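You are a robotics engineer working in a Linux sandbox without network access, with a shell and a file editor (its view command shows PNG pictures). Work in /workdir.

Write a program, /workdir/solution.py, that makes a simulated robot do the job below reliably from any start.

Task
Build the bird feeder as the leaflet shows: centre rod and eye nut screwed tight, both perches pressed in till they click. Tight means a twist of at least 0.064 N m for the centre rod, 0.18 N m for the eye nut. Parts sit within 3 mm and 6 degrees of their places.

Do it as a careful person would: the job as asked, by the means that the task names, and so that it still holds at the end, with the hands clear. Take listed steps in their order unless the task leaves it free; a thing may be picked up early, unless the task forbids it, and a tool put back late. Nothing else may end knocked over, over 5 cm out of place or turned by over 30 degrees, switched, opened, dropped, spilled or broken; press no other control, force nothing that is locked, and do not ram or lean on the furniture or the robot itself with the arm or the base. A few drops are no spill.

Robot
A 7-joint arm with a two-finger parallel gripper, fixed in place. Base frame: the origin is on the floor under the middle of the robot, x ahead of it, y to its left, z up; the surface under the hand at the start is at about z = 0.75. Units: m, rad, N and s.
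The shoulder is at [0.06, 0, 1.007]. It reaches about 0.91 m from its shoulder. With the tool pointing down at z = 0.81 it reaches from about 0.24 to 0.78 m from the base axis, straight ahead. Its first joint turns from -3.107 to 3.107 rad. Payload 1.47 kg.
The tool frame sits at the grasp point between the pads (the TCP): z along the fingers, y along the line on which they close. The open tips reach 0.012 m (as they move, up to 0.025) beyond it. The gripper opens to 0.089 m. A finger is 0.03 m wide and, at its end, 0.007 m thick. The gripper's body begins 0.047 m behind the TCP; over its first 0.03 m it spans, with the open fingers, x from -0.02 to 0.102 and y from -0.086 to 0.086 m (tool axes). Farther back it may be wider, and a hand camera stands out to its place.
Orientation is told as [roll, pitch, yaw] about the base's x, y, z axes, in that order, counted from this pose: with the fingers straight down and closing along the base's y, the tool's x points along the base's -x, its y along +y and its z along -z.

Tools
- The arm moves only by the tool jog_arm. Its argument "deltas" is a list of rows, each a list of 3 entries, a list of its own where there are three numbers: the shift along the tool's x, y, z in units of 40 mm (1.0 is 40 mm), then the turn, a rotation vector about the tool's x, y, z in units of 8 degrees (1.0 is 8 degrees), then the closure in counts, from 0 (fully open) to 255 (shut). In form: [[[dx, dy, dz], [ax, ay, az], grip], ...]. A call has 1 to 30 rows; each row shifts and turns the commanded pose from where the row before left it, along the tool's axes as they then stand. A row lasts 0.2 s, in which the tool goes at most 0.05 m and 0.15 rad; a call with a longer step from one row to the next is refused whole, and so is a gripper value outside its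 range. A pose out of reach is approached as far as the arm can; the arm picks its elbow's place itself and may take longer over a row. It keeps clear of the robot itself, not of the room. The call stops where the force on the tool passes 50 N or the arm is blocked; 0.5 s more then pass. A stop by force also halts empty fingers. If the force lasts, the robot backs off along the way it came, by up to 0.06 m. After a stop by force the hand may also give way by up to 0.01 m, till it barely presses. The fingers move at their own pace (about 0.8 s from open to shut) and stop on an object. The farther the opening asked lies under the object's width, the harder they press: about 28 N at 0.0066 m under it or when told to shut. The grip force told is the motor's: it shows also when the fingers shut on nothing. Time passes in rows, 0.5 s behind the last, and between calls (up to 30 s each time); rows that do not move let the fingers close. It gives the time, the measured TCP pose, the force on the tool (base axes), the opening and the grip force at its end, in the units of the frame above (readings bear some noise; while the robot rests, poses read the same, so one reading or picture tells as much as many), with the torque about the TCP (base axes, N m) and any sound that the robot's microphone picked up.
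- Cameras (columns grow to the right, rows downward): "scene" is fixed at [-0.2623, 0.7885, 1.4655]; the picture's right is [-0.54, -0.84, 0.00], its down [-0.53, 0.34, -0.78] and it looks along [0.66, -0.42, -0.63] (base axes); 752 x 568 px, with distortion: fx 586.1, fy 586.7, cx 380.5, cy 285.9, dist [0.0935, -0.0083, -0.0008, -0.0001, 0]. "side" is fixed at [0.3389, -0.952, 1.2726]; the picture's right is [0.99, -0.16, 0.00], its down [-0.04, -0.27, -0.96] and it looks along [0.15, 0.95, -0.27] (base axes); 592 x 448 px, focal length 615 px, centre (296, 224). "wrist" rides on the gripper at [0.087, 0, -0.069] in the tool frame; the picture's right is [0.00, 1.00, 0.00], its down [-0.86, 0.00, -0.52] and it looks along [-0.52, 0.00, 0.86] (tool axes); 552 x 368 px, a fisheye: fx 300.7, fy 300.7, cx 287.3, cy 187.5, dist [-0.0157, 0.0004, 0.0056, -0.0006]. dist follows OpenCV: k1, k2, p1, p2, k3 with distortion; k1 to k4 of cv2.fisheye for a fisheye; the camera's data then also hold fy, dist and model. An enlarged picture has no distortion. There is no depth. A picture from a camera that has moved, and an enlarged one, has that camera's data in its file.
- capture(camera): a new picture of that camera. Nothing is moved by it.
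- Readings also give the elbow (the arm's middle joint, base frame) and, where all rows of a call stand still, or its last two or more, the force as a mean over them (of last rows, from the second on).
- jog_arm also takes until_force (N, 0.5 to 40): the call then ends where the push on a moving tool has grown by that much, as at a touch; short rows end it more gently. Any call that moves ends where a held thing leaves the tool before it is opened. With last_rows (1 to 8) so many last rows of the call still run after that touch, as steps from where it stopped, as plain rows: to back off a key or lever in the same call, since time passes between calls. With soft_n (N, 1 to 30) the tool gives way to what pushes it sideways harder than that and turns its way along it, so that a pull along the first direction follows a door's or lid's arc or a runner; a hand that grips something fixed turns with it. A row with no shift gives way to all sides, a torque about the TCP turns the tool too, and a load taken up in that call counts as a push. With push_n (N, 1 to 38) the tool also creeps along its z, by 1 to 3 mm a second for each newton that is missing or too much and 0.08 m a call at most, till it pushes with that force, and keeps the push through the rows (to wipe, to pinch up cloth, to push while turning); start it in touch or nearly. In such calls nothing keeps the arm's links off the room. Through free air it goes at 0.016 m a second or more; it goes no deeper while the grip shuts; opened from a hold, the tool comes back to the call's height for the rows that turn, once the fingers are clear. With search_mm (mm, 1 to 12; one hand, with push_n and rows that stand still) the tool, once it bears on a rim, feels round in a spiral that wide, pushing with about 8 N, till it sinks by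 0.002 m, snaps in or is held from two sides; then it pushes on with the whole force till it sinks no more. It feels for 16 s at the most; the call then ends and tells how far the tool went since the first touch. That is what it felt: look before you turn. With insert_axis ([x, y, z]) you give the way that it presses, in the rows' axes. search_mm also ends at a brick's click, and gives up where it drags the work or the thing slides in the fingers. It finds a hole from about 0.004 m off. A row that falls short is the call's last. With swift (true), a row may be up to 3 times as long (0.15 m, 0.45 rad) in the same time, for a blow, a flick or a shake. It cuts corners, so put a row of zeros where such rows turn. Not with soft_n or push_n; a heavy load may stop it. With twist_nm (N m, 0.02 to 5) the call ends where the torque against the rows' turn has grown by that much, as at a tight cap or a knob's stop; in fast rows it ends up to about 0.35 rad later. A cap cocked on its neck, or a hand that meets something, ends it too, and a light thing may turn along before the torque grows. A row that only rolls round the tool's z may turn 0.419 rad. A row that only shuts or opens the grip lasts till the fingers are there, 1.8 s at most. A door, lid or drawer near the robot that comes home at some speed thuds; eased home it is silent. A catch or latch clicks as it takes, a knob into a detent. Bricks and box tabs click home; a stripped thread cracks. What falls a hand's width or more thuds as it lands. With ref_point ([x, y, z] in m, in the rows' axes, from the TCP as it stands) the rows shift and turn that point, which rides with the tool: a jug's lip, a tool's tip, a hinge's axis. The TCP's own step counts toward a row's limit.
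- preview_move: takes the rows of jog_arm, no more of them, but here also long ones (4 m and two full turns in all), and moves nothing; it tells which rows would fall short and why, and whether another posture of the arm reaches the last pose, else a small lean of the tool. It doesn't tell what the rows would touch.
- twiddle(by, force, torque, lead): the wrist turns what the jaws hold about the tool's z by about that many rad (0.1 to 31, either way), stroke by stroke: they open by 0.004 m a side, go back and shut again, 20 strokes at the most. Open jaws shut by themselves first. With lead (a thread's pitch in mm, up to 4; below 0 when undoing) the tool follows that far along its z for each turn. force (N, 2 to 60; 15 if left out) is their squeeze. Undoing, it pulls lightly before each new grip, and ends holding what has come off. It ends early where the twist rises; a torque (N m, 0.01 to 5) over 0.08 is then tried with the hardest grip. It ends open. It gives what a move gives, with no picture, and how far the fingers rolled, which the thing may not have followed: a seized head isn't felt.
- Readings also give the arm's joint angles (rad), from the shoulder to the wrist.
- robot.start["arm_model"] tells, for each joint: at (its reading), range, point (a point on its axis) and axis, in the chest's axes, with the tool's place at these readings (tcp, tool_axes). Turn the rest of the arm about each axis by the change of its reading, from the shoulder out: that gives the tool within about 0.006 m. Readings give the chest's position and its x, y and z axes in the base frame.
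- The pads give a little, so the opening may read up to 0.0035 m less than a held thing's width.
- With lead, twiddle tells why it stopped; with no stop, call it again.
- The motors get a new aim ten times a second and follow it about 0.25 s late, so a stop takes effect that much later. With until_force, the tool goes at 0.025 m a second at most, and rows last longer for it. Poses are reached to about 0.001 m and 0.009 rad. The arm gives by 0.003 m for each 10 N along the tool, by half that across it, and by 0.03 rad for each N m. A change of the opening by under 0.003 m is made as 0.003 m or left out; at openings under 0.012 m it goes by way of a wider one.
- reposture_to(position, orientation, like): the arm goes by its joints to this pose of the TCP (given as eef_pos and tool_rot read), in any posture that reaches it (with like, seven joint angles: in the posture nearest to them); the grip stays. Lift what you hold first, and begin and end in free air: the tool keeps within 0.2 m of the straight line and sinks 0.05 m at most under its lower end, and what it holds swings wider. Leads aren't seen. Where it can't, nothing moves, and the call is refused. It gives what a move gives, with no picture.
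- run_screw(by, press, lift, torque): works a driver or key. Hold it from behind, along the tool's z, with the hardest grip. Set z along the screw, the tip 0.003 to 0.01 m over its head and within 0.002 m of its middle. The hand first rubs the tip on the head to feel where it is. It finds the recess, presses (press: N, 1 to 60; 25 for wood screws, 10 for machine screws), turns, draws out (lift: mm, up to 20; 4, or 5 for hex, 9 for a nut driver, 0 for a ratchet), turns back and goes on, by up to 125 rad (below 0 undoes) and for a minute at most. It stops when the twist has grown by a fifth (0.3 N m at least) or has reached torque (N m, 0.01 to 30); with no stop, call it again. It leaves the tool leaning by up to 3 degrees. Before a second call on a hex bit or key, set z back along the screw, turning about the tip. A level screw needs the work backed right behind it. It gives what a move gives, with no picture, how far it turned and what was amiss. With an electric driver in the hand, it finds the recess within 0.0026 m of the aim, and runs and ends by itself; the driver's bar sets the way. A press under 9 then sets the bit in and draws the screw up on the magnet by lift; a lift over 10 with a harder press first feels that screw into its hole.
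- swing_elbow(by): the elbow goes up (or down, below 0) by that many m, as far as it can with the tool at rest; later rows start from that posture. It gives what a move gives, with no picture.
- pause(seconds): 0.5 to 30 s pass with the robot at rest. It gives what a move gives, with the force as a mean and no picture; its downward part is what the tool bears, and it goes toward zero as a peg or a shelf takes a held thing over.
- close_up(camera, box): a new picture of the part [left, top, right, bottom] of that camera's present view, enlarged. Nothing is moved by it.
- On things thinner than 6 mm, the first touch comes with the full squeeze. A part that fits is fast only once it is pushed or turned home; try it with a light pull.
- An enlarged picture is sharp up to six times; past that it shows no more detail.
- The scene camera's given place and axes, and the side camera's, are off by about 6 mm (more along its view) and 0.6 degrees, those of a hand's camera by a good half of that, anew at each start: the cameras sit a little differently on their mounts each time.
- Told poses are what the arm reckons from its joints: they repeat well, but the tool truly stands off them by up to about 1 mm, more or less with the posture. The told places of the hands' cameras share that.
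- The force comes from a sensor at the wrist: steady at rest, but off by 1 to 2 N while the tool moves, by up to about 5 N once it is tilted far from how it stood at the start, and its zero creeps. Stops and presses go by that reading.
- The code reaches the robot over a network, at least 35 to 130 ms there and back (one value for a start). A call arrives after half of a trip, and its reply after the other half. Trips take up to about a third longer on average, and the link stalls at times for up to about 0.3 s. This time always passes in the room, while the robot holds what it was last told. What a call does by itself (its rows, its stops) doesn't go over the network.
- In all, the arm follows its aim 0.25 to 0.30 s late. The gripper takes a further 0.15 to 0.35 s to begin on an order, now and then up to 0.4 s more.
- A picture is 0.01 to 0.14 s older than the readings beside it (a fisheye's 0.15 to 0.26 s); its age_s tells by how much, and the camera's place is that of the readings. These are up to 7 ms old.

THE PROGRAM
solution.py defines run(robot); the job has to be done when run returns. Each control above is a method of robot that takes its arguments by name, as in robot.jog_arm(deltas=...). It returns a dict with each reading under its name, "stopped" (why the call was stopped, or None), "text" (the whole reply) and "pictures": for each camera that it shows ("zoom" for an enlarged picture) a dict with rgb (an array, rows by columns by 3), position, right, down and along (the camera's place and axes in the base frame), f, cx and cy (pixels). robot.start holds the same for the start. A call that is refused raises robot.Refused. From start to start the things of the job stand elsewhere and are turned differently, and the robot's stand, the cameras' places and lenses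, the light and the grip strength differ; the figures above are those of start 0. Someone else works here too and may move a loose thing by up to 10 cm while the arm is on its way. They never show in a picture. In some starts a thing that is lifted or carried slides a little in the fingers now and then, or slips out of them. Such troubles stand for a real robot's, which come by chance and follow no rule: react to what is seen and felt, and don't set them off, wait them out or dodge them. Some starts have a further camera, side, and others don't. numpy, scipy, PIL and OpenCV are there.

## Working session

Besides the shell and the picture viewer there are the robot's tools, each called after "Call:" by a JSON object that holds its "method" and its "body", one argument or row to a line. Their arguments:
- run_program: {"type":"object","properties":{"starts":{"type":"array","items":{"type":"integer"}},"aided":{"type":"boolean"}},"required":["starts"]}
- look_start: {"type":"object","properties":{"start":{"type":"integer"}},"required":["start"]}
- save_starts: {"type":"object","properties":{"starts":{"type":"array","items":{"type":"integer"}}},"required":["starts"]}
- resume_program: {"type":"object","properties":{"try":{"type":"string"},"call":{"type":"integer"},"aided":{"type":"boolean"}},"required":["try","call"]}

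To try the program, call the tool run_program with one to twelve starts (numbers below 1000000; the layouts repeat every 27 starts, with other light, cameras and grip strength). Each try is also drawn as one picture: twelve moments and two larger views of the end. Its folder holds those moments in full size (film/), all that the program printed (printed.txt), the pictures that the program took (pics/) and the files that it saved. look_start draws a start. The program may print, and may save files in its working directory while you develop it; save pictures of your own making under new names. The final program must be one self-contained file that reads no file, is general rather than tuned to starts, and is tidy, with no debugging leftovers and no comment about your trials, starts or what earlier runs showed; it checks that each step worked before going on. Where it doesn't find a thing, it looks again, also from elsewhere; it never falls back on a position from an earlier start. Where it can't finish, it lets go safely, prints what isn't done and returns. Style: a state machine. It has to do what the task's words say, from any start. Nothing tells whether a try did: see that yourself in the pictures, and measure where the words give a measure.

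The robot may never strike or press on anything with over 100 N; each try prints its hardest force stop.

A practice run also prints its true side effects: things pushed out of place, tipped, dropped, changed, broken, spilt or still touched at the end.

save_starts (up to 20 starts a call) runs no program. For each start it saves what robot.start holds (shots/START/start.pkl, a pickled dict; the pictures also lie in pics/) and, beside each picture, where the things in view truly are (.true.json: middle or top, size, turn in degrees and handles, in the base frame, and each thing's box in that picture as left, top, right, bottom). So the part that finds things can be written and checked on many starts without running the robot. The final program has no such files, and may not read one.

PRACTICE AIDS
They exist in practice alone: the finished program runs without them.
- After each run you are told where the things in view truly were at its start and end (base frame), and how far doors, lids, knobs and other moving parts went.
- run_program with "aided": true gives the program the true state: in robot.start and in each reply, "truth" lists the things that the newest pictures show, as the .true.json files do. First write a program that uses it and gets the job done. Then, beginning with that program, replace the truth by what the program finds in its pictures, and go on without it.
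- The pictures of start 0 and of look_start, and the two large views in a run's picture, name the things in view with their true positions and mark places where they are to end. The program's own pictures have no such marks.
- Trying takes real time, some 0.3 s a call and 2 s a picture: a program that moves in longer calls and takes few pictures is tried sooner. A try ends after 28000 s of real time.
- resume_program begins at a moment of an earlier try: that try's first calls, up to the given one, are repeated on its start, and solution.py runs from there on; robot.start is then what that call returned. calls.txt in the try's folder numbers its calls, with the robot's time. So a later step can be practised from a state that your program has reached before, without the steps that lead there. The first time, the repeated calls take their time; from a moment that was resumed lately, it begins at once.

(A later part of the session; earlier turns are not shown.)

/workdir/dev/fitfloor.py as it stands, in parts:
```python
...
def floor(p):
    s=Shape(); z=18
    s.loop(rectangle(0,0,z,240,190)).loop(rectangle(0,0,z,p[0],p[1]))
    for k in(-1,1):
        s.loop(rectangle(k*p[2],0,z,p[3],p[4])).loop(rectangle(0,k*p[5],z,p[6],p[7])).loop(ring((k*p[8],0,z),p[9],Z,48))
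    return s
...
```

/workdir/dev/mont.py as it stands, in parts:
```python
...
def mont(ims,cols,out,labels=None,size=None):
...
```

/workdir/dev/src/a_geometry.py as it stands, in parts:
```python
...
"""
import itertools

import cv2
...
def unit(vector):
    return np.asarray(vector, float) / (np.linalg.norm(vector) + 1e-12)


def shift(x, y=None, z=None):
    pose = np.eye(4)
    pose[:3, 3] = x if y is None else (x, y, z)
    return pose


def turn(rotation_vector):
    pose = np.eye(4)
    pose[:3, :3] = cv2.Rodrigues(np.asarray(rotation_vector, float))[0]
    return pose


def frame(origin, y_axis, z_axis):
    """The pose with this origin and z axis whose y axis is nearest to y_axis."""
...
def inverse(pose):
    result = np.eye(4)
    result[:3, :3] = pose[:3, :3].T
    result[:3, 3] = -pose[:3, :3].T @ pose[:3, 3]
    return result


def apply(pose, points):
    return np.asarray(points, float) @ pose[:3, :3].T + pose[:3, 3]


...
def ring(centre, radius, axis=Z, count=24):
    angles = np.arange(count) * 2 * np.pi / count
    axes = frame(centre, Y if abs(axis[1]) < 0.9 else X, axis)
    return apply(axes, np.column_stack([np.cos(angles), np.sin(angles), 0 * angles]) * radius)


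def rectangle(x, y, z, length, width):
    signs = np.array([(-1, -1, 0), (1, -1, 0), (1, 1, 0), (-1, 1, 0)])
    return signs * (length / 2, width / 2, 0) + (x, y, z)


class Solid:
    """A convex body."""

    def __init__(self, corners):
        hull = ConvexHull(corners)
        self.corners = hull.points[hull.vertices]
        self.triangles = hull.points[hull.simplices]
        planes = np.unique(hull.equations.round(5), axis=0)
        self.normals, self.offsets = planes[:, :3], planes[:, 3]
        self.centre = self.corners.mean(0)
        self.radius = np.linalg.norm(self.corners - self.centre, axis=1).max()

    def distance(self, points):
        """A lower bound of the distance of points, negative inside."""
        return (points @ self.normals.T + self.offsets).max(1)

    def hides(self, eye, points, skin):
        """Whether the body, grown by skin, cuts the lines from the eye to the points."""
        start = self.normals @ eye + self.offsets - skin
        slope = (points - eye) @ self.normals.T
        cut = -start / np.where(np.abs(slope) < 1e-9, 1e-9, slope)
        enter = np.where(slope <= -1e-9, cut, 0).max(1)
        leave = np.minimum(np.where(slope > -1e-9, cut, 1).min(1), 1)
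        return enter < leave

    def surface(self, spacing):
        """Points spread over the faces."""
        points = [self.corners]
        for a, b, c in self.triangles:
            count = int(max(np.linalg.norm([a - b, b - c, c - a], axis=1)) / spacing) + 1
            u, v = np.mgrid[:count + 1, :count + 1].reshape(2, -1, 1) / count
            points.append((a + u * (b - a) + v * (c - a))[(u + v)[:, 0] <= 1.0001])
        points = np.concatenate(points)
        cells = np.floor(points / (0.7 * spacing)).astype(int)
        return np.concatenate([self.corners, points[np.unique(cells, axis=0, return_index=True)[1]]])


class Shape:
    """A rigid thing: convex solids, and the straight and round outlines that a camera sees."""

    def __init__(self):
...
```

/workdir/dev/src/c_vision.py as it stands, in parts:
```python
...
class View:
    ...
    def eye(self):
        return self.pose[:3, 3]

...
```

```bash
cd /workdir; cat dev/core.py dev/mont.py dev/f2.py dev/p5.py; cat dev/pfit.py
```

```text
import glob,os
_d=os.path.dirname(os.path.abspath(__file__))
for _f in sorted(glob.glob(_d+'/src/*.py')):
    exec(compile(open(_f).read(),_f,'exec'))
import pickle
from mont import mont
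def campose(z):
    T=np.eye(4); T[:3,:3]=Rotation.from_matrix(np.array([z['right'],z['down'],z['along']]).T).as_matrix(); T[:3,3]=np.array(z['position'])*1000; return T
def draw(view,items,others=(),k=1,im=None,col=(0,255,255)):
    im=cv2.resize(view.rgb,None,fx=k,fy=k,interpolation=cv2.INTER_CUBIC) if im is None else im
    for sh,T in items:
        pr=Probes(sh,T,view,others,2)
        for u in pr.pixels: cv2.circle(im,tuple(int(round(((a+0.5)*k-0.5)*8)) for a in u),6,col,-1,cv2.LINE_AA,3)
    return im
import sys, pickle, numpy as np
from PIL import Image, ImageDraw
def mont(ims,cols,out,labels=None,size=None):
    ims=[Image.fromarray(i) if isinstance(i,np.ndarray) else i for i in ims]
    if size: ims=[i.resize((size,int(size*i.height/i.width)),Image.LANCZOS) for i in ims]
    w=max(i.width for i in ims); h=max(i.height for i in ims)
    W=Image.new('RGB',(w*cols,h*((len(ims)+cols-1)//cols)))
    for j,i in enumerate(ims):
        W.paste(i,((j%cols)*w,(j//cols)*h))
        if labels: ImageDraw.Draw(W).text(((j%cols)*w+3,(j//cols)*h+3),str(labels[j]),fill=(255,0,255))
    W.save(out)
if __name__=='__main__':
    L=pickle.load(open(sys.argv[1],'rb')); idx=[int(x) for x in sys.argv[3].split(',')]
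    mont([L[i-1]['pic']['rgb'] for i in idx],int(sys.argv[2]),'/tmp/a.png',idx,int(sys.argv[4]) if len(sys.argv)>4 else None)
from pfit import *
import json
def truth(i):
    T={}
    for f in glob.glob(f'/workdir/shots/{i}/pics/*.true.json'):
        for x in json.load(open(f))['things']: T[(x['name'],tuple(x['centre']))]=x
    return list(T.values())
def trueboard(i):
    t=truth(i); rod=[x for x in t if 'rod' in x['name']][0]; pe=[x for x in t if 'perch' in x['name']][0]
    B=turn(Z*rad(pe['yaw'])); B[:3,3]=np.array(rod['centre'])*1000-B[:3,:3]@[-175,-105,0]; B[2,3]=762; return B
if __name__=='__main__':
    ims=[]
    for i in range(27):
        z=pickle.load(open(f'/workdir/shots/{i}/start.pkl','rb'))['pictures']['scene']
        K=np.array([[z['f'],0,z['cx']],[0,z.get('fy',z['f']),z['cy']],[0,0,1]])
        v=View(cv2.undistort(z['rgb'],K,np.array(z.get('dist',np.zeros(5)))),z['f'],(z['cx'],z['cy']),campose(z)); B=trueboard(i)
        T,sc,n=fit(floor_shape(),B,[v],(20,20,2,.3,.3,1))
        xs,ys=np.meshgrid(np.arange(-450,450,2.),np.arange(400,-260,-2.))
        uv=v.project(apply(T,np.stack([xs,ys,0*xs-12],-1))).astype('f4'); im=cv2.remap(v.rgb,uv,None,cv2.INTER_LINEAR)
        for y in (200,250,300): im[(400-y)//2,::3]=(255,0,0)
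        ims.append(im)
    mont(ims,6,'/tmp/a.png',list(range(27)),330)
    def racks(p):
        return Shape().box(-295,-10,0,p[0],p[1],p[2]).box(-295,103,0,p[3],p[4],p[5])
    p,Ts,i1=pfit(racks,(106,74,16,121,58,12),[(mkview(L4[i],X0),B0,(1,1,1,.1,.1,.1)) for i in (24,26,25,27)]+[(png('/workdir/runs/003_start5/pics/007_zoom'),B5@shift(0,-4,-1),(4,4,2,.1,.1,.1))],its=5)
    def tr(p):
        return Shape().box(300,-115,0,p[0],p[1],p[2])
    p,Ts,i2=pfit(tr,(138,58,12),[(mkview(L4[i],X0),B0,(2,2,1,.1,.1,.1)) for i in (32,33)],its=5)
    def fence(p):
        s=floor_shape()
        for k in(-1,1): s.box(k*p[0],0,0,p[1],p[2],p[3]).box(0,k*p[4],0,p[5],p[1],p[3])
        for k in(-1,1):
            for j in (-1,1):
                s.box(k*p[6],j*p[7],18,p[8],p[9],p[10])
                for m in(-1,1): s.box(k*p[6],j*p[7]+m*(p[9]/2-1.5),18,p[8],3,14)
        return s
    p,Ts,i3=pfit(fence,(126,10,114,8,101,144,50,85,6,15,8),[(mkview(L4[i],X0),B0,(1,1,1,.1,.1,.1)) for i in (11,13,15,17,21)]+[(mkview(L9[i]),B20,(4,4,4,.3,.3,.3)) for i in (2,3,5)],its=6)
    mont(i1[:1]+i1[2:3]+i1[4:]+i2[:1]+i3[1:2]+i3[5:],4,'/tmp/b.png',size=480)
import pickle
def run(robot):
    a=Arm(robot); tr=robot.start['truth']; log=[]
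    fl=[x for x in tr if 'perch' in x['name']][0]; rod=[x for x in tr if 'rod' in x['name']][0]
    B=turn(Z*rad(fl['yaw'])); B[:3,3]=np.array(rod['centre'])*1000-B[:3,:3]@[-175,-105,0]; B[2,3]=762
    B=B@shift(-1,-0.2,0)
    CAM=frame((87,0,-69),(-0.856,0,-0.517),(-0.517,0,0.856))
    def travel(T):
        h=max(T[2,3],a.aim[2,3],970); u=a.aim.copy(); u[2,3]=h; v=T.copy(); v[2,3]=h
        a.move(u,*a.route(u,v),T)
    def zoom(cam,c,h,tag):
        pts=np.array([np.array(c)+np.array(s)*h for s in itertools.product((-1,1),repeat=3)])
        if cam=='wrist': C=a.pose@CAM; f=300.7; cc=(287.3,187.5); sz=(552,368)
        else:
            z=robot.start['pictures'][cam]; C=frame(z['position']*1000,z['down'],z['along']); f=z['f']; cc=(z['cx'],z['cy']); sz=z['rgb'].shape[1::-1]
        Xc=apply(inverse(C),pts); uv=Xc[:,:2]/Xc[:,2:]
        if cam=='wrist': r=np.linalg.norm(uv,axis=1,keepdims=True); uv=uv*np.arctan(r)/r
        uv=uv*f+cc
        box=[int(x) for x in (*np.maximum(uv.min(0),0),*np.minimum(uv.max(0),sz))]
        try: r=robot.close_up(camera=cam,box=box)
        except robot.Refused as e: print(tag,e); return
        log.append(dict(pic=r['pictures']['zoom'],tag=tag,cam=cam,tool=a.pose,gap=a.gap))
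    def view(t,dist,yaw,pitch,h,tag):
        t=apply(B,t); R=turn(Z*(heading(B[:3,0])+rad(yaw)+np.pi))@DOWN@turn(Y*rad(pitch))
        T=shift(t-(R@CAM)[:3,2]*dist-(R@CAM)[:3,3])@R
        try: travel(T)
        except Setback as e: print(tag,yaw,e); return
        print(tag,yaw,a.joints,a.kinematics.solve(T).round(2))
        zoom('wrist',t,np.array(h),tag)
    L=lambda n:apply(inverse(B),np.array([x for x in tr if n in x['name']][0]['centre'])*1000)
    view(L('roof'),300,-40,0,(85,85,10),'roof')
    view(L('roof'),300,-160,-15,(85,85,10),'roof')
    view(L('roof'),300,180,-25,(85,85,10),'roof')
    view((50,-85,25),170,0,-15,(12,12,8),'clip')
    view((50,-85,25),170,180,-15,(12,12,8),'clip')
    view((0,0,15),190,90,-10,(12,12,12),'stud')
    view((0,0,15),300,-30,-10,(60,60,12),'floor')
    view((-175,40,5),260,0,-10,(12,12,12),'peg')
    view((260,-27,10),190,180,-15,(25,25,10),'perchrest')
    view((155,-33,16),190,0,-10,(22,22,16),'cup')
    for tag,pos,yaw,zt,w,lift in (('gable',(-255,-10),0*90+90,112-20,12,70),('pane',(-295,83),180,64-15,3,60),('trough',(300,-95),180,32-12,6,60),('rod',(-175,-105),90,105,12,50),('perch',(310,-45),180,6,9,50)):
        T=B@shift(*pos,zt+tip_depth(w))@turn(Z*rad(yaw))@DOWN
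        travel(raised(T,60)); a.set_gap(w+14); a.move(T,step=15); print(tag,a.force); a.set_gap(0); print(tag,a.gap,a.reply['grip_force'],a.force,difference(T,a.pose).round(3))
        zoom('wrist',apply(a.pose,(0,0,50)),np.array((40,40,40)),tag+'held0')
        a.move(raised(T,lift),step=10); a.rest(3); print(tag,a.gap,a.force)
        zoom('wrist',apply(a.pose,(0,0,50)),np.array((40,40,40)),tag+'held')
        for cam in ('scene','side'):
            zoom(cam,apply(a.pose,(0,0,50 if tag in('gable','rod') else 25)),np.array((55,55,65)),tag)
        a.move(raised(T,22),step=10)
        print(a.follow([raised(T,-2)],step=2,until_force=6),difference(T,a.pose).round(3),a.force)
        a.set_gap(w+14); a.move(raised(T,60))
        pickle.dump(log,open('log.pkl','wb'))
from core import *
from scipy.optimize import least_squares
def mkview(l,Xc=np.eye(4)):
    z=l['pic']; return View(z['rgb'],z['f'],(z['cx'],z['cy']),campose(z)@(Xc if l.get('cam','wrist')=='wrist' else np.eye(4)))
def pfit(fn,p,obs,spread=(5,5,5,2,2,2),psig=2.0,its=4,out='/tmp/a.png',cols=3,size=None):
    p=np.array(p,float); V=[o[0] for o in obs]; Ts=[]
    for o in obs:
        T,sc,n=fit(fn(p),o[1],[o[0]],o[2] if len(o)>2 else spread); Ts.append(T); print(' ',round(sc,2),round(n),(difference(o[1],T)*[1,1,1,57,57,57]).round(1))
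    n=len(p)
    for it in range(its):
        data=[]; sh=fn(p); shs=[fn(p+0.01*e) for e in np.eye(n)]
        for v,T in zip(V,Ts):
            pr=Probes(sh,T,v,(),14); o,w=pr.nearest([6,4,2,2,2,2][it]); eye=apply(inverse(T),v.eye); lines=sh.outline(eye)
            d=lines[:,1]-lines[:,0]; t=np.clip(((pr.points[:,None]-lines[:,0])*d).sum(2)/((d*d).sum(1)+1e-12),0,1)
            idx=np.linalg.norm(lines[:,0]+t[...,None]*d-pr.points[:,None],axis=2).argmin(1); t=t[np.arange(len(idx)),idx][:,None]
            pts=lambda L_:L_[idx,0]*(1-t)+L_[idx,1]*t
            Jp=np.array([((v.project(apply(T,pts(s.outline(eye))))-pr.pixels)*pr.across).sum(1)/0.01 for s in shs]).T
            data.append((o,w,pr.slopes,Jp))
        def res(x):
            return np.concatenate([np.sqrt(w)*(o-J@x[n+6*k:n+6+6*k]-Jp@x[:n]) for k,(o,w,J,Jp) in enumerate(data)]+[x[:n]/psig,x[n:]*np.tile([.3,.3,.3,40,40,40],len(V))])
        x=least_squares(res,np.zeros(n+6*len(V)),loss='cauchy',f_scale=[2,1.5,.7,.7,.7,.7][it]).x
        p=p+x[:n]; Ts=[T@motion(x[n+6*k:n+6+6*k]) for k,T in enumerate(Ts)]
    print(fn.__name__,p.round(2),np.median(abs(res(x))).round(2))
    return p,Ts,[draw(v,[(fn(p),T)]) for v,T in zip(V,Ts)]
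L4=pickle.load(open('/workdir/runs/004_start0/log.pkl','rb'))
L6=pickle.load(open('/workdir/runs/006_start0/log.pkl','rb'))
L9=pickle.load(open('/workdir/runs/009_start20/log.pkl','rb'))
x0=np.load('/tmp/x0.npy'); X0=motion(x0[:6]); B0=shift(474,388.5,762)@turn(Z*rad(-45))@motion(np.r_[x0[6:9],0,0,x0[9]])
B20=shift(510,40,762)@turn(Z*rad(-90))
def png(f):
    import json
    z=json.load(open(f+'.json')); z['rgb']=cv2.imread(f+'.png')[...,::-1].copy(); return mkview(dict(pic=z,cam='scene'))
B5=shift(332.4,388.5,762)@turn(Z*rad(-45))
```

View /workdir/start0/pics/000_scene.png

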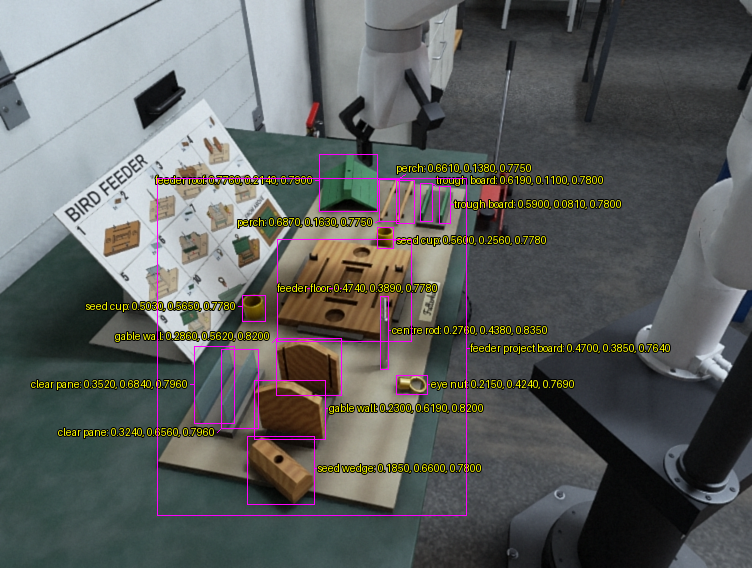

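```bash
cd /workdir; ls shots/0 shots/0/pics runs/009_start20 runs/009_start20/pics | head -80; cat shots/0/pics/*scene*.true.json | head -c 3500; ls /tmp/*.npy /tmp/*.png; cat runs/009_start20/printed.txt | tail -30
```

```text
runs/009_start20:
calls.txt
film
film.png
log.pkl
pics
printed.txt
solution.py

runs/009_start20/pics:
000_scene.json
000_scene.png
000_side.json
000_side.png
000_wrist.json
000_wrist.png
002_zoom.json
002_zoom.png
005_zoom.json
005_zoom.png
009_zoom.json
009_zoom.png
014_zoom.json
014_zoom.png
017_zoom.json
017_zoom.png
021_zoom.json
021_zoom.png
023_zoom.json
023_zoom.png
027_zoom.json
027_zoom.png
032_zoom.json
032_zoom.png
042_zoom.json
042_zoom.png
045_zoom.json
045_zoom.png
046_zoom.json
046_zoom.png
047_zoom.json
047_zoom.png
060_zoom.json
060_zoom.png
063_zoom.json
063_zoom.png
064_zoom.json
064_zoom.png
065_zoom.json
065_zoom.png
077_zoom.json
077_zoom.png
081_zoom.json
081_zoom.png
082_zoom.json
082_zoom.png
083_zoom.json
083_zoom.png
096_zoom.json
096_zoom.png
100_zoom.json
100_zoom.png
101_zoom.json
101_zoom.png
102_zoom.json
102_zoom.png
115_zoom.json
115_zoom.png
118_zoom.json
118_zoom.png
119_zoom.json
119_zoom.png
120_zoom.json
120_zoom.png

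shots/0:
pics
start.pkl

shots/0/pics:
{"time_s": 0.0, "things": [{"name": "seed wedge", "centre": [0.185, 0.66, 0.78], "size": [0.088, 0.036, 0.036], "yaw": -163.0, "tilt": 0, "foot_top_z": [0.762, 0.798], "box": [247, 436, 314, 504]}, {"name": "gable wall", "centre": [0.23, 0.619, 0.82], "size": [0.012, 0.09, 0.108], "yaw": -45.0, "tilt": 0, "foot_top_z": [0.766, 0.874], "box": [254, 380, 325, 439]}, {"name": "clear pane", "centre": [0.324, 0.656, 0.796], "size": [0.107, 0.003, 0.06], "yaw": -45.0, "tilt": 0, "foot_top_z": [0.766, 0.826], "box": [221, 349, 258, 428]}, {"name": "trough board", "centre": [0.59, 0.081, 0.78], "size": [0.124, 0.006, 0.028], "yaw": -45.0, "tilt": 0, "foot_top_z": [0.766, 0.794], "box": [439, 186, 450, 223]}, {"name": "seed cup", "centre": [0.56, 0.256, 0.778], "size": [0.034, 0.034, 0.032], "yaw": 34.0, "tilt": 0, "foot_top_z": [0.762, 0.794], "box": [377, 227, 393, 248]}, {"name": "gable wall", "centre": [0.286, 0.562, 0.82], "size": [0.012, 0.09, 0.108], "yaw": 135.0, "tilt": 0, "foot_top_z": [0.766, 0.874], "box": [276, 338, 341, 395]}, {"name": "clear pane", "centre": [0.352, 0.684, 0.796], "size": [0.107, 0.003, 0.06], "yaw": -45.0, "tilt": 0, "foot_top_z": [0.766, 0.826], "box": [195, 346, 234, 423]}, {"name": "trough board", "centre": [0.619, 0.11, 0.78], "size": [0.124, 0.006, 0.028], "yaw": -45.0, "tilt": 0, "foot_top_z": [0.766, 0.794], "box": [420, 183, 432, 221]}, {"name": "seed cup", "centre": [0.503, 0.565, 0.778], "size": [0.034, 0.034, 0.032], "yaw": 60.0, "tilt": 0, "foot_top_z": [0.762, 0.794], "box": [242, 295, 265, 321]}, {"name": "feeder roof", "centre": [0.776, 0.214, 0.79], "size": [0.164, 0.128, 0.057], "yaw": 148.0, "tilt": 0, "foot_top_z": [0.762, 0.819], "box": [319, 154, 377, 211]}, {"name": "centre rod", "centre":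 [0.276, 0.438, 0.835], "size": [0.012, 0.012, 0.147], "yaw": -45.0, "tilt": 0, "foot_top_z": [0.762, 0.909], "box": [380, 296, 388, 369]}, {"name": "perch", "centre": [0.661, 0.138, 0.775], "size": [0.17, 0.009, 0.009], "yaw": -45.0, "tilt": 0, "foot_top_z": [0.77, 0.779], "box": [396, 180, 414, 223]}, {"name": "perch", "centre": [0.687, 0.163, 0.775], "size": [0.17, 0.009, 0.009], "yaw": -45.0, "tilt": 0, "foot_top_z": [0.77, 0.779], "box": [379, 179, 399, 221]}, {"name": "eye nut", "centre": [0.215, 0.424, 0.769], "size": [0.034, 0.018, 0.048], "yaw": -27.0, "tilt": 106, "foot_top_z": [0.752, 0.785], "box": [396, 375, 427, 394]}, {"name": "feeder floor", "centre": [0.474, 0.389, 0.778], "size": [0.24, 0.19, 0.032], "yaw": -45.0, "tilt": 0, "foot_top_z": [0.762, 0.794], "box": [277, 239, 411, 341]}, {"name": "feeder project board", "centre": [0.47, 0.385, 0.764], "size": [0.82, 0.33, 0.028], "yaw": -45.0, "tilt": 0, "foot_top_z": [0.75, 0.778], "box": [157, 178, 466, 515]}]}/tmp/a.png
/tmp/b.png
/tmp/sc0.png
/tmp/sc1.png
/tmp/sc2.png
/tmp/x0.npy
roof -40 a pose is out of reach
roof -160 [ 0.269  0.319 -0.614  1.813 -0.03   0.904 -2.211] [-0.28  0.27  0.    1.81 -0.27  0.92 -2.05]
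roof 180 [ 0.389  0.532 -0.649  1.634 -0.14   0.997 -1.676] [-0.13  0.45  0.    1.62 -0.5   1.07 -1.46]
clip 0 [ 0.646 -0.199 -0.85   2.527  0.15   0.808  1.271] [-0.21 -0.14  0.    2.53  0.35  0.84  1.12]
clip 180 [ 1.267 -0.311 -1.089  2.512 -0.672  0.956 -0.916] [ 0.16 -0.15  0.    2.54 -0.36  0.82 -1.16]
stud 90 [ 0.972  0.475 -1.002  1.943  0.429  1.157 -0.236] [0.08 0.27 0.   1.96 0.02 1.08 0.07]
floor -30 [ 0.782 -0.41  -0.902  2.37  -0.195  0.97   2.11 ] [-0.19 -0.25  0.    2.37  0.2   0.97  1.79]
peg 0 [ 1.075  0.269 -0.918  2.005  0.466  0.99   1.484] [0.22 0.17 0.   2.02 0.21 0.92 1.66]
perchrest 180 [ 1.527 -0.356 -1.796  2.269 -0.813  0.89  -1.307] [-0.33  0.08  0.    2.31 -0.39  0.7  -1.61]
cup 0 [ 0.684  0.194 -1.108  2.222  0.412  0.953  0.888] [-0.4   0.08  0.    2.24  0.21  0.9   1.04]
gable [ 0.2 -0.1 -0.3]
gable 12.0 27.5 [ 0.03 -0.46 -0.23] [-0.4    0.3    0.118  0.     0.003  0.   ]
gable 12.0 [-0.01 -0.25 -0.9 ]
None [-0.7   -0.1    0.218  0.     0.003  0.   ] [-1.7 -1.   4.2]
pane [ 0.2 -0.6 -0.3]
pane 2.9 25.4 [ 0.06 -0.46 -0.32] [ 0.8   -0.4   -0.214 -0.     0.003  0.003]
pane 2.9 [ 0.19 -0.33 -0.72]
None [ 0.1   -0.3    0.186 -0.     0.003  0.003] [-0.3 -1.1  2.9]
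trough [ 0.1 -0.3 -0.4]
trough 6.0 27.2 [ 0.06 -0.4  -0.41] [0.    0.2   0.572 0.002 0.    0.004]
trough 6.0 [-0.09 -0.34 -0.6 ]
None [ 0.4   -0.4    0.772  0.002  0.     0.004] [-1.5  1.3  7. ]
rod [ 0.  -0.6 -0.3]
rod 5.7 27.0 [ 0.09 -1.24  2.99] [-1.6    1.    -1.882  0.007 -0.002 -0.002]
rod 5.7 [-0.18 -0.47 -1.15]
stopped in row 12: the force on the tool changed by as much as was asked; the commanded pose now lies on the row's line, as far along as the tool got [-1.4    0.2   -1.882  0.005  0.003 -0.002] [ 0.  -0.9  0.6]
perch [ 0.1 -0.8  0. ]
perch 8.8 27.9 [ 0.1  -0.59  0.05] [ 0.4   -0.5   -0.684 -0.004 -0.003 -0.   ]
perch 8.8 [-0.08 -0.47 -0.19]
None [ 0.6   -0.8   -0.784 -0.004 -0.003 -0.   ] [-1.4  1.3  4.5]
```

```bash
cd /workdir/dev; python -c "
from core import *
ims=[]
for i in (0,5,12,20):
    s=pickle.load(open(f'/workdir/shots/{i}/start.pkl','rb'))
    ims.append(s['pictures']['wrist']['rgb']); print({k:v for k,v in s['pictures']['wrist'].items() if k!='rgb'})
print(s['arm_model']); print(s['text'])
mont(ims,2,'/tmp/a.png')
print([list(pickle.load(open(f'/workdir/shots/{i}/start.pkl','rb'))['pictures']) for i in range(27)])
"
```

```text
{'position': array([0.3302, 0.3326, 1.1261]), 'right': array([-4.e-04,  1.e+00,  8.e-04]), 'down': array([ 8.560e-01, -1.000e-04,  5.171e-01]), 'along': array([ 0.5171,  0.001 , -0.856 ]), 'f': 300.7, 'cx': 287.3, 'cy': 187.5, 'fy': 300.7, 'dist': array([-0.0157,  0.0004,  0.0056, -0.0006]), 'model': 'fisheye', 'age_s': 0.211}
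{'position': array([0.3114, 0.0313, 1.151 ]), 'right': array([1.e-04, 1.e+00, 7.e-04]), 'down': array([ 8.555e-01, -4.000e-04,  5.178e-01]), 'along': array([ 5.178e-01,  5.000e-04, -8.555e-01]), 'f': 300.7, 'cx': 287.3, 'cy': 187.5, 'fy': 300.7, 'dist': array([-0.0157,  0.0004,  0.0056, -0.0006]), 'model': 'fisheye', 'age_s': 0.209}
{'position': array([ 0.3523, -0.2666,  1.1123]), 'right': array([1.2e-03, 1.0e+00, 7.0e-04]), 'down': array([ 0.8557, -0.0014,  0.5174]), 'along': array([ 0.5175, -0.    , -0.8557]), 'f': 300.7, 'cx': 287.3, 'cy': 187.5, 'fy': 300.7, 'dist': array([-0.0157,  0.0004,  0.0056, -0.0006]), 'model': 'fisheye', 'age_s': 0.155}
{'position': array([0.3121, 0.2348, 1.1732]), 'right': array([-0.e+00,  1.e+00, -2.e-04]), 'down': array([8.56e-01, 2.00e-04, 5.17e-01]), 'along': array([ 5.17e-01, -2.00e-04, -8.56e-01]), 'f': 300.7, 'cx': 287.3, 'cy': 187.5, 'fy': 300.7, 'dist': array([-0.0157,  0.0004,  0.0056, -0.0006]), 'model': 'fisheye', 'age_s': 0.209}
{'at': [0.80093, -0.22078, -0.16703, 1.87972, -0.03665, 1.47952, -2.50018], 'range': [[-3.05433, 3.05433], [-2.02458, 2.05949], [-3.05433, 3.05433], [-0.05236, 3.15905], [-3.05433, 3.05433], [-1.65806, 3.10669], [-3.05433, 3.05433]], 'point': [[0.06, 0.0, 0.0], [0.06, 0.0, 0.0], [0.0153, -0.0461, 0.2859], [0.0568, -0.0159, 0.2972], [0.3374, 0.1901, 0.3432], [0.3374, 0.1901, 0.3432], [0.3983, 0.2356, 0.2462]], 'axis': [[0.0, 0.0, 1.0], [-0.718, 0.696, 0.0], [-0.1525, -0.1573, 0.9757], [-0.5951, 0.8028, 0.0364], [0.7981, 0.5957, -0.0909], [-0.5982, 0.8014, 0.0], [0.0002, 0.0002, -1.0]], 'slides': [False, False, False, False, False, False, False], 'tcp': [0.3984, 0.2356, 0.0964], 'tool_axes': [[-1.0, 0.0003, -0.0002], [0.0003, 1.0, 0.0002], [0.0002, 0.0002, -1.0]]}
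clock: 0.0
eef_pos: [0.3984, 0.2354, 1.1034]
tool_rot: [0.0, 0.0, 0.0]
wrist_force: [0.0, 0.0, 0.0]
moment: [0.0, 0.0, 0.0]
finger_gap: 0.0889
grip_force: 0.1
joint angles: [0.801, -0.222, -0.168, 1.88, -0.037, 1.48, -2.499]
elbow: [0.0571, -0.016, 1.304]
chest position: [0.0001, 0.0002, 1.007]
chest axes: [[1.0, 0.0, 0.0], [0.0, 1.0, 0.0], [0.0, 0.0, 1.0]]
[['scene', 'wrist', 'side'], ['scene', 'wrist', 'side'], ['scene', 'wrist', 'side'], ['scene', 'wrist', 'side'], ['scene', 'wrist', 'side'], ['scene', 'wrist', 'side'], ['scene', 'wrist', 'side'], ['scene', 'wrist', 'side'], ['scene', 'wrist', 'side'], ['scene', 'wrist', 'side'], ['scene', 'wrist', 'side'], ['scene', 'wrist', 'side'], ['scene', 'wrist', 'side'], ['scene', 'wrist', 'side'], ['scene', 'wrist', 'side'], ['scene', 'wrist', 'side'], ['scene', 'wrist', 'side'], ['scene', 'wrist', 'side'], ['scene', 'wrist', 'side'], ['scene', 'wrist', 'side'], ['scene', 'wrist', 'side'], ['scene', 'wrist', 'side'], ['scene', 'wrist', 'side'], ['scene', 'wrist', 'side'], ['scene', 'wrist', 'side'], ['scene', 'wrist', 'side'], ['scene', 'wrist', 'side']]
```

View /tmp/a.png

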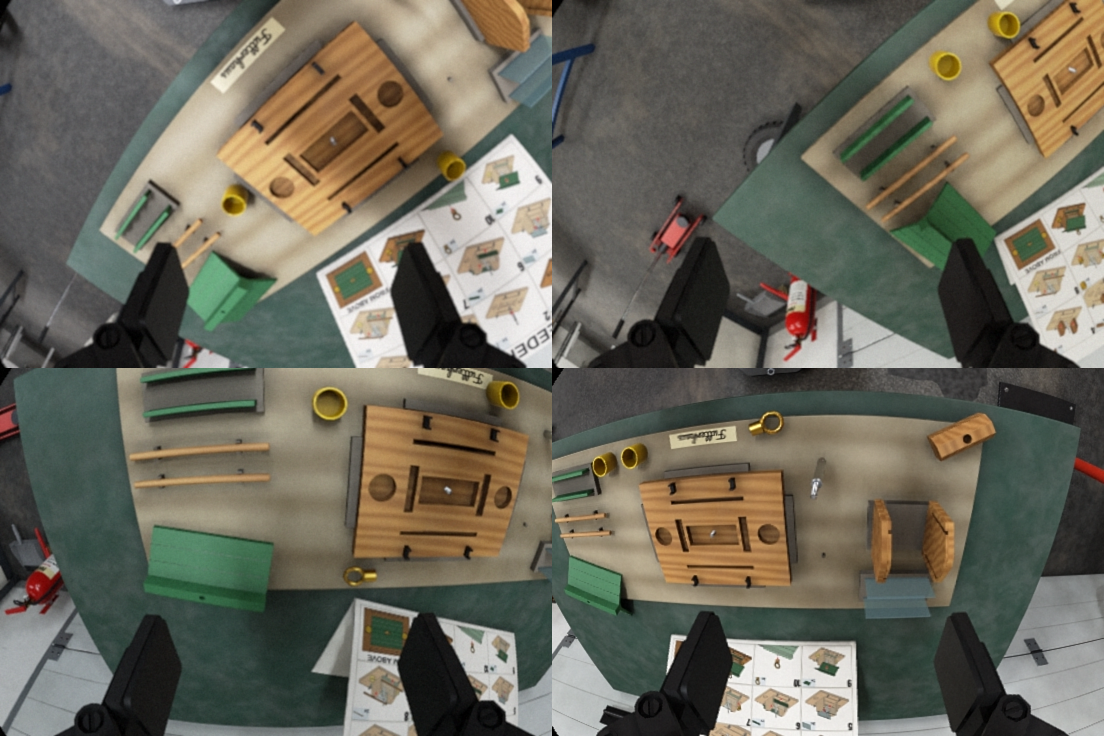

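```bash
cd /workdir/dev/src; python - <<'EOF'
import re
s=open('a_geometry.py').read()
s=s.replace("import itertools\n","import functools\nimport itertools\n")
a=s.index("class Solid:"); 
s=s[:a]+'''class Solid:
    """A convex body."""

    def __init__(self, corners):
        hull = ConvexHull(corners)
        self.corners = hull.points[hull.vertices]
        planes = np.unique(hull.equations.round(5), axis=0)
        self.normals, self.offsets = planes[:, :3], planes[:, 3]
        self.low, self.high = self.corners.min(0), self.corners.max(0)
        self.centre = (self.low + self.high) / 2
        self.radius = np.linalg.norm(self.corners - self.centre, axis=1).max()
        self.edges = [hull.points[np.delete(face, k)]
                      for index, face in enumerate(hull.simplices) for k, other in enumerate(hull.neighbors[index])
                      if index < other and hull.equations[index, :3] @ hull.equations[other, :3] < 0.9999]

    def distance(self, points):
        """A lower bound of the distance of points, negative inside."""
        return (points @ self.normals.T + self.offsets).max(1)

    def hides(self, eye, points, skin):
        """Whether the body, grown by skin, cuts the lines from the eye to the points."""
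        start = self.normals @ eye + self.offsets - skin
        slope = (points - eye) @ self.normals.T
        cut = -start / np.where(np.abs(slope) < 1e-9, 1e-9, slope)
        enter = np.where(slope <= -1e-9, cut, 0).max(1)
        leave = np.minimum(np.where(slope > -1e-9, cut, 1).min(1), 1)
        return enter < leave


class Shape:
    """A rigid thing: convex solids, and the straight and round outlines that a camera sees."""

    def __init__(self):
        self.solids, self.lines, self.tubes = [], [], []

    def loop(self, points):
        self.lines += list(zip(points, np.roll(points, -1, axis=0)))
        return self

    def hull(self, *corners):
        self.solids.append(Solid(np.concatenate(corners)))
        return self

    def prism(self, outline, sweep, drawn=True):
        outline = np.asarray(outline, float)
        if drawn:
            self.loop(outline).loop(outline + sweep)
            self.lines += list(zip(outline, outline + sweep))
        return self.hull(outline, outline + sweep)

    def box(self, x, y, z, length, width, height, drawn=True):
        return self.prism(rectangle(x, y, z, length, width), height * Z, drawn)

    def cylinder(self, a, b, radius, ends=True):
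        a, b = np.asarray(a, float), np.asarray(b, float)
        self.tubes.append((a, b, radius))
        if ends:
            self.loop(ring(a, radius, unit(b - a), 32)).loop(ring(b, radius, unit(b - a), 32))
        return self.prism(ring(a, radius, unit(b - a), 16 if radius > 5 else 8), b - a, drawn=False)

    @functools.cached_property
    def corners(self):
        return np.concatenate([solid.corners for solid in self.solids])

    @functools.cached_property
    def bounds(self):
        return self.corners.min(0), self.corners.max(0)

    @property
    def centre(self):
        return np.mean(self.bounds, axis=0)

    @functools.cached_property
    def cloud(self):
        """Points along the edges of the solids."""
        return np.concatenate([np.linspace(a, b, int(np.linalg.norm(b - a) / 2.5) + 2)
                               for solid in self.solids for a, b in solid.edges])

    def distance(self, points, limit):
        """The least distance of the points, counted up to the limit."""
        points = within(points, *self.bounds, limit)
        for solid in self.solids if len(points) else ():
            near = within(points, solid.low, solid.high, limit)
            if len(near):
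                limit = min(limit, solid.distance(near).min())
        return limit

    def room(self, other, pose, limit):
        """The distance to another shape that stands at this pose, counted up to the limit."""
        corners = apply(pose, other.corners)
        if (corners.min(0) > self.bounds[1] + limit).any() or (corners.max(0) < self.bounds[0] - limit).any():
            return limit
        limit = self.distance(apply(pose, other.cloud), limit)
        return other.distance(apply(inverse(pose), self.cloud), limit) if limit > 0 else limit

    def hides(self, eye, points, skin):
        hidden = np.zeros(len(points), bool)
        rays = points - eye
        rays /= np.linalg.norm(rays, axis=1, keepdims=True)
        for solid in self.solids:
            way = solid.centre - eye
            near = way @ way - (rays @ way) ** 2 < (solid.radius + 2 * abs(skin)) ** 2
            if near.any():
                hidden[near] |= solid.hides(eye, points[near], skin)
        return hidden

    def outline(self, eye):
        """The lines of the shape with the flanks of its tubes, as seen from the eye."""
        lines = list(self.lines)
        for a, b, radius in self.tubes:
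            axis = unit(b - a)
            out = eye - a - axis * ((eye - a) @ axis)
            lean = min(radius / (np.linalg.norm(out) + 1e-9), 1.0)
            if lean < 0.8:
                for side in (-1, 1):
                    flank = lean * unit(out) + side * np.sqrt(1 - lean ** 2) * np.cross(axis, unit(out))
                    lines.append((a + radius * flank, b + radius * flank))
        return np.array(lines, float)


'''
s=s.replace('''class Solid:''','''def within(points, low, high, margin):
    margin = max(margin, 0)
    return points[((points > low - margin) & (points < high + margin)).all(1)]


class Solid:''')
open('a_geometry.py','w').write(s)
EOF
cat > b_shapes.py <<'EOF'
# ----------------------------------------------------------------------------------------------
# The kit and the gripper. The board's frame lies on its top, under the middle of the feeder floor;
# x points to the rack of the trough boards. A part's frame lies in the middle of its foot.
# ----------------------------------------------------------------------------------------------
FLOOR_TOP = 18.0
TABLE_TOP = -12.0
WIDE_OPEN = 88.8
SIDES = (-1, 1)
DOWN = turn(np.pi * Y)
HALF_TURN = turn(np.pi * Z)


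def floor_shape():
    shape = Shape().box(0, 0, 0, 240, 190, FLOOR_TOP, drawn=False)
    shape.loop(rectangle(0, 0, FLOOR_TOP, 240.6, 190.6)).loop(rectangle(0, 0, FLOOR_TOP, 88.4, 36.4))
    for side in SIDES:
        shape.loop(rectangle(side * 56, 0, FLOOR_TOP, 12.4, 60.4))
        shape.loop(rectangle(0, side * 59, FLOOR_TOP, 124.4, 6.4))
        shape.loop(ring((side * 94, 0, FLOOR_TOP), 17.2, count=36))
    return shape


def fittings_shape():
    """The racks, rests, pegs and fences on the board, and the clips on the floor."""
    shape = Shape().box(-295, -10, 0, 106, 75, 15.3).box(-295, 103, 0, 122, 58, 13.5).box(300, -115, 0, 138, 58, 11)
    shape.box(-175, 40, 0, 5, 5, 8, drawn=False)
    for side in SIDES:
        shape.box(side * 127, 0, 0, 11.6, 113.6, 8.3).box(0, side * 102, 0, 144, 11.6, 8.3)
        for other in SIDES:
            shape.box(side * 50, other * 84.2, FLOOR_TOP, 5.5, 15.9, 14)
            shape.box(310 + side * 50, -27 + other * 18, 0, 6, 17, 14, drawn=False)
    return shape


def rod_shape():
    return Shape().cylinder((0, 0, 0), (0, 0, 106), 6).cylinder((0, 0, 106), (0, 0, 147), 3, ends=False).loop(
        ring((0, 0, 146.3), 2.8, count=12))


def across_y(x, profile):
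    """The outline, at this x, of which the profile gives the half with y above zero."""
    return [(x, y, z) for y, z in profile] + [(x, -y, z) for y, z in profile[::-1]]


def wedge_shape():
    return Shape().prism(across_y(-44, [(18, 0), (18, 21.5), (8, 36)]), 88 * X).loop(ring((0, 0, 36), 6.5))


def gable_shape():
    shape = Shape().prism(across_y(-6, [(45, 11.4), (45, 86.5), (8, 108)]), 12 * X).box(0, 0, 0, 12, 60, 11.4)
    for side in SIDES:
        shape.loop(np.array([(6, side * y, z) for y, z in [(32.15, 25.4), (35.85, 25.4), (35.85, 91.8), (32.15, 94)]]))
    return shape


def cup_shape():
    return Shape().cylinder((0, 0, 0), (0, 0, 32), 17).loop(ring((0, 0, 32), 15, count=32))


def roof_shape():
    shape = Shape().box(0, 0, 33, 164, 16, 24, drawn=False).loop(rectangle(0, 0, 57, 164, 16))
    for side in SIDES:
        plate = [(8, 39.2), (64, 6.7), (63.6, 0), (8, 32.8)]
        shape.prism([(-82, side * y, z) for y, z in plate], 164 * X)
        shape.lines += [((end * 82, side * 8, 39.2), (end * 82, side * 8, 57)) for end in SIDES]
    return shape.loop(ring((0, 0, 57), 3.4, count=12))


def nut_shape():
    shape = Shape().cylinder((0, 0, 0), (0, 0, 16), 9)
    bends = ring((0, 0, 30.6), 13.7, Y, 12)
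    for a, b in zip(bends, np.roll(bends, 1, axis=0)):
        shape.cylinder(a, b, 3.2, ends=False)
    return shape


def tip_depth(gap):
    """How far the finger tips reach beyond the tool's origin."""
    return np.sqrt(55 ** 2 - (gap / 2 - 9) ** 2) - 30.1


@functools.cache
def hand_shape(gap):
    """The gripper with its camera and the wrist, in the tool's frame."""
    shape = Shape()
    swing = turn(-X * (np.arcsin((gap / 2 - 9) / 55) + np.arcsin(9 / 55)))
    finger, knuckle = shift(0, gap / 2, tip_depth(gap)), shift(0, 35, -91) @ swing
    links = [(finger, 16, [(0, 0), (6.3, 0), (6.3, -39), (0, -39)]),
             (finger, 8, [(6, -6), (13.2, -8.3), (13.2, -40), (6, -40)]),
             (finger, 14, [(5, -40), (14, -41), (16.5, -44), (16.5, -52), (5, -52)]),
             (finger, 10, [(11, -41), (13, -41), (25, -55), (32, -57), (32, -67), (20, -67)]),
             (knuckle, 6, [(-14, 58), (16, 55), (17, 49), (7, 0), (-7, 0)]),
             (shift(0, 20, -76) @ swing, 14, [(-14, 54), (-4, 54), (6, 0), (-6, 0)])]
    for pose, half_width, profile in links:
        outline = apply(pose, [(-half_width, y, z) for y, z in profile])
        for side in SIDES:
            shape.prism(outline * (1, side, 1), 2 * half_width * X, drawn=False)
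    shape.hull(rectangle(4.5, 0, -47, 49, 104), rectangle(0, 0, -155, 74, 104))
    shape.box(-43.5, 0, -120, 23, 60, 40, drawn=False)
    shape.hull(rectangle(92, 0, -66, 34, 26), rectangle(92, 0, -100, 34, 26), rectangle(37, 0, -122, 6, 26))
    shape.hull(ring((0, 0, -155), 54, count=8), ring((0, 0, -215), 54, count=8))
    return shape.hull(ring((0, 0, -215), 54, count=8), ring((0, 0, -250), 90, count=8), ring((0, 0, -330), 90, count=8))


FLOOR, FITTINGS = floor_shape(), fittings_shape()
BOARD = Shape().box(0, -5, TABLE_TOP, 820, 330, -TABLE_TOP)


EOF
cd ..; python - <<'EOF'
from core import *
import json
L=pickle.load(open('/workdir/runs/004_start0/log.pkl','rb'))
for i,l in enumerate(L): print(i,l.get('tag'),l['pic']['rgb'].shape,round(l['pic']['f']),end=' | ')
EOF
```

```text
0 grip0 (448, 592, 3) 1540 | 1 grip128 (448, 592, 3) 1540 | 2 grip200 (448, 592, 3) 1540 | 3 grip255 (448, 592, 3) 1540 | 4 arm (448, 592, 3) 951 | 5 grip0 (448, 592, 3) 1540 | 6 grip128 (448, 592, 3) 1540 | 7 grip200 (448, 592, 3) 1540 | 8 grip255 (448, 592, 3) 1540 | 9 arm (448, 592, 3) 951 | 10 floorc (552, 552, 3) 2059 | 11 floor (552, 552, 3) 531 | 12 floorc (552, 552, 3) 1278 | 13 floor (552, 552, 3) 528 | 14 floorc (552, 552, 3) 1267 | 15 floor (552, 552, 3) 528 | 16 floorc (552, 552, 3) 1267 | 17 floor (552, 552, 3) 539 | 18 floorc (552, 552, 3) 1266 | 19 floor (552, 552, 3) 539 | 20 floorc (552, 552, 3) 1266 | 21 floor (552, 552, 3) 627 | 22 floorc (552, 552, 3) 1464 | 23 panes (552, 552, 3) 1814 | 24 gables (552, 552, 3) 858 | 25 panes (552, 552, 3) 1197 | 26 gables (552, 552, 3) 852 | 27 panes (552, 552, 3) 1187 | 28 gables (552, 552, 3) 1010 | 29 panes (552, 552, 3) 1647 | 30 gables (552, 552, 3) 883 | 31 panes (552, 552, 3) 1188 | 32 troughs (552, 552, 3) 604 | 33 troughs (552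, 552, 3) 603 | 
```

```bash
cd /workdir/dev; python - <<'EOF'
from core import *
ims=[pickle.load(open(f'/workdir/shots/{i}/start.pkl','rb'))['pictures']['scene']['rgb'] for i in (1,2,4,9,11,14,22,23,15)]
mont(ims,3,'/tmp/a.png',(1,2,4,9,11,14,22,23,15),560)
EOF
```

```text
(no output)
```

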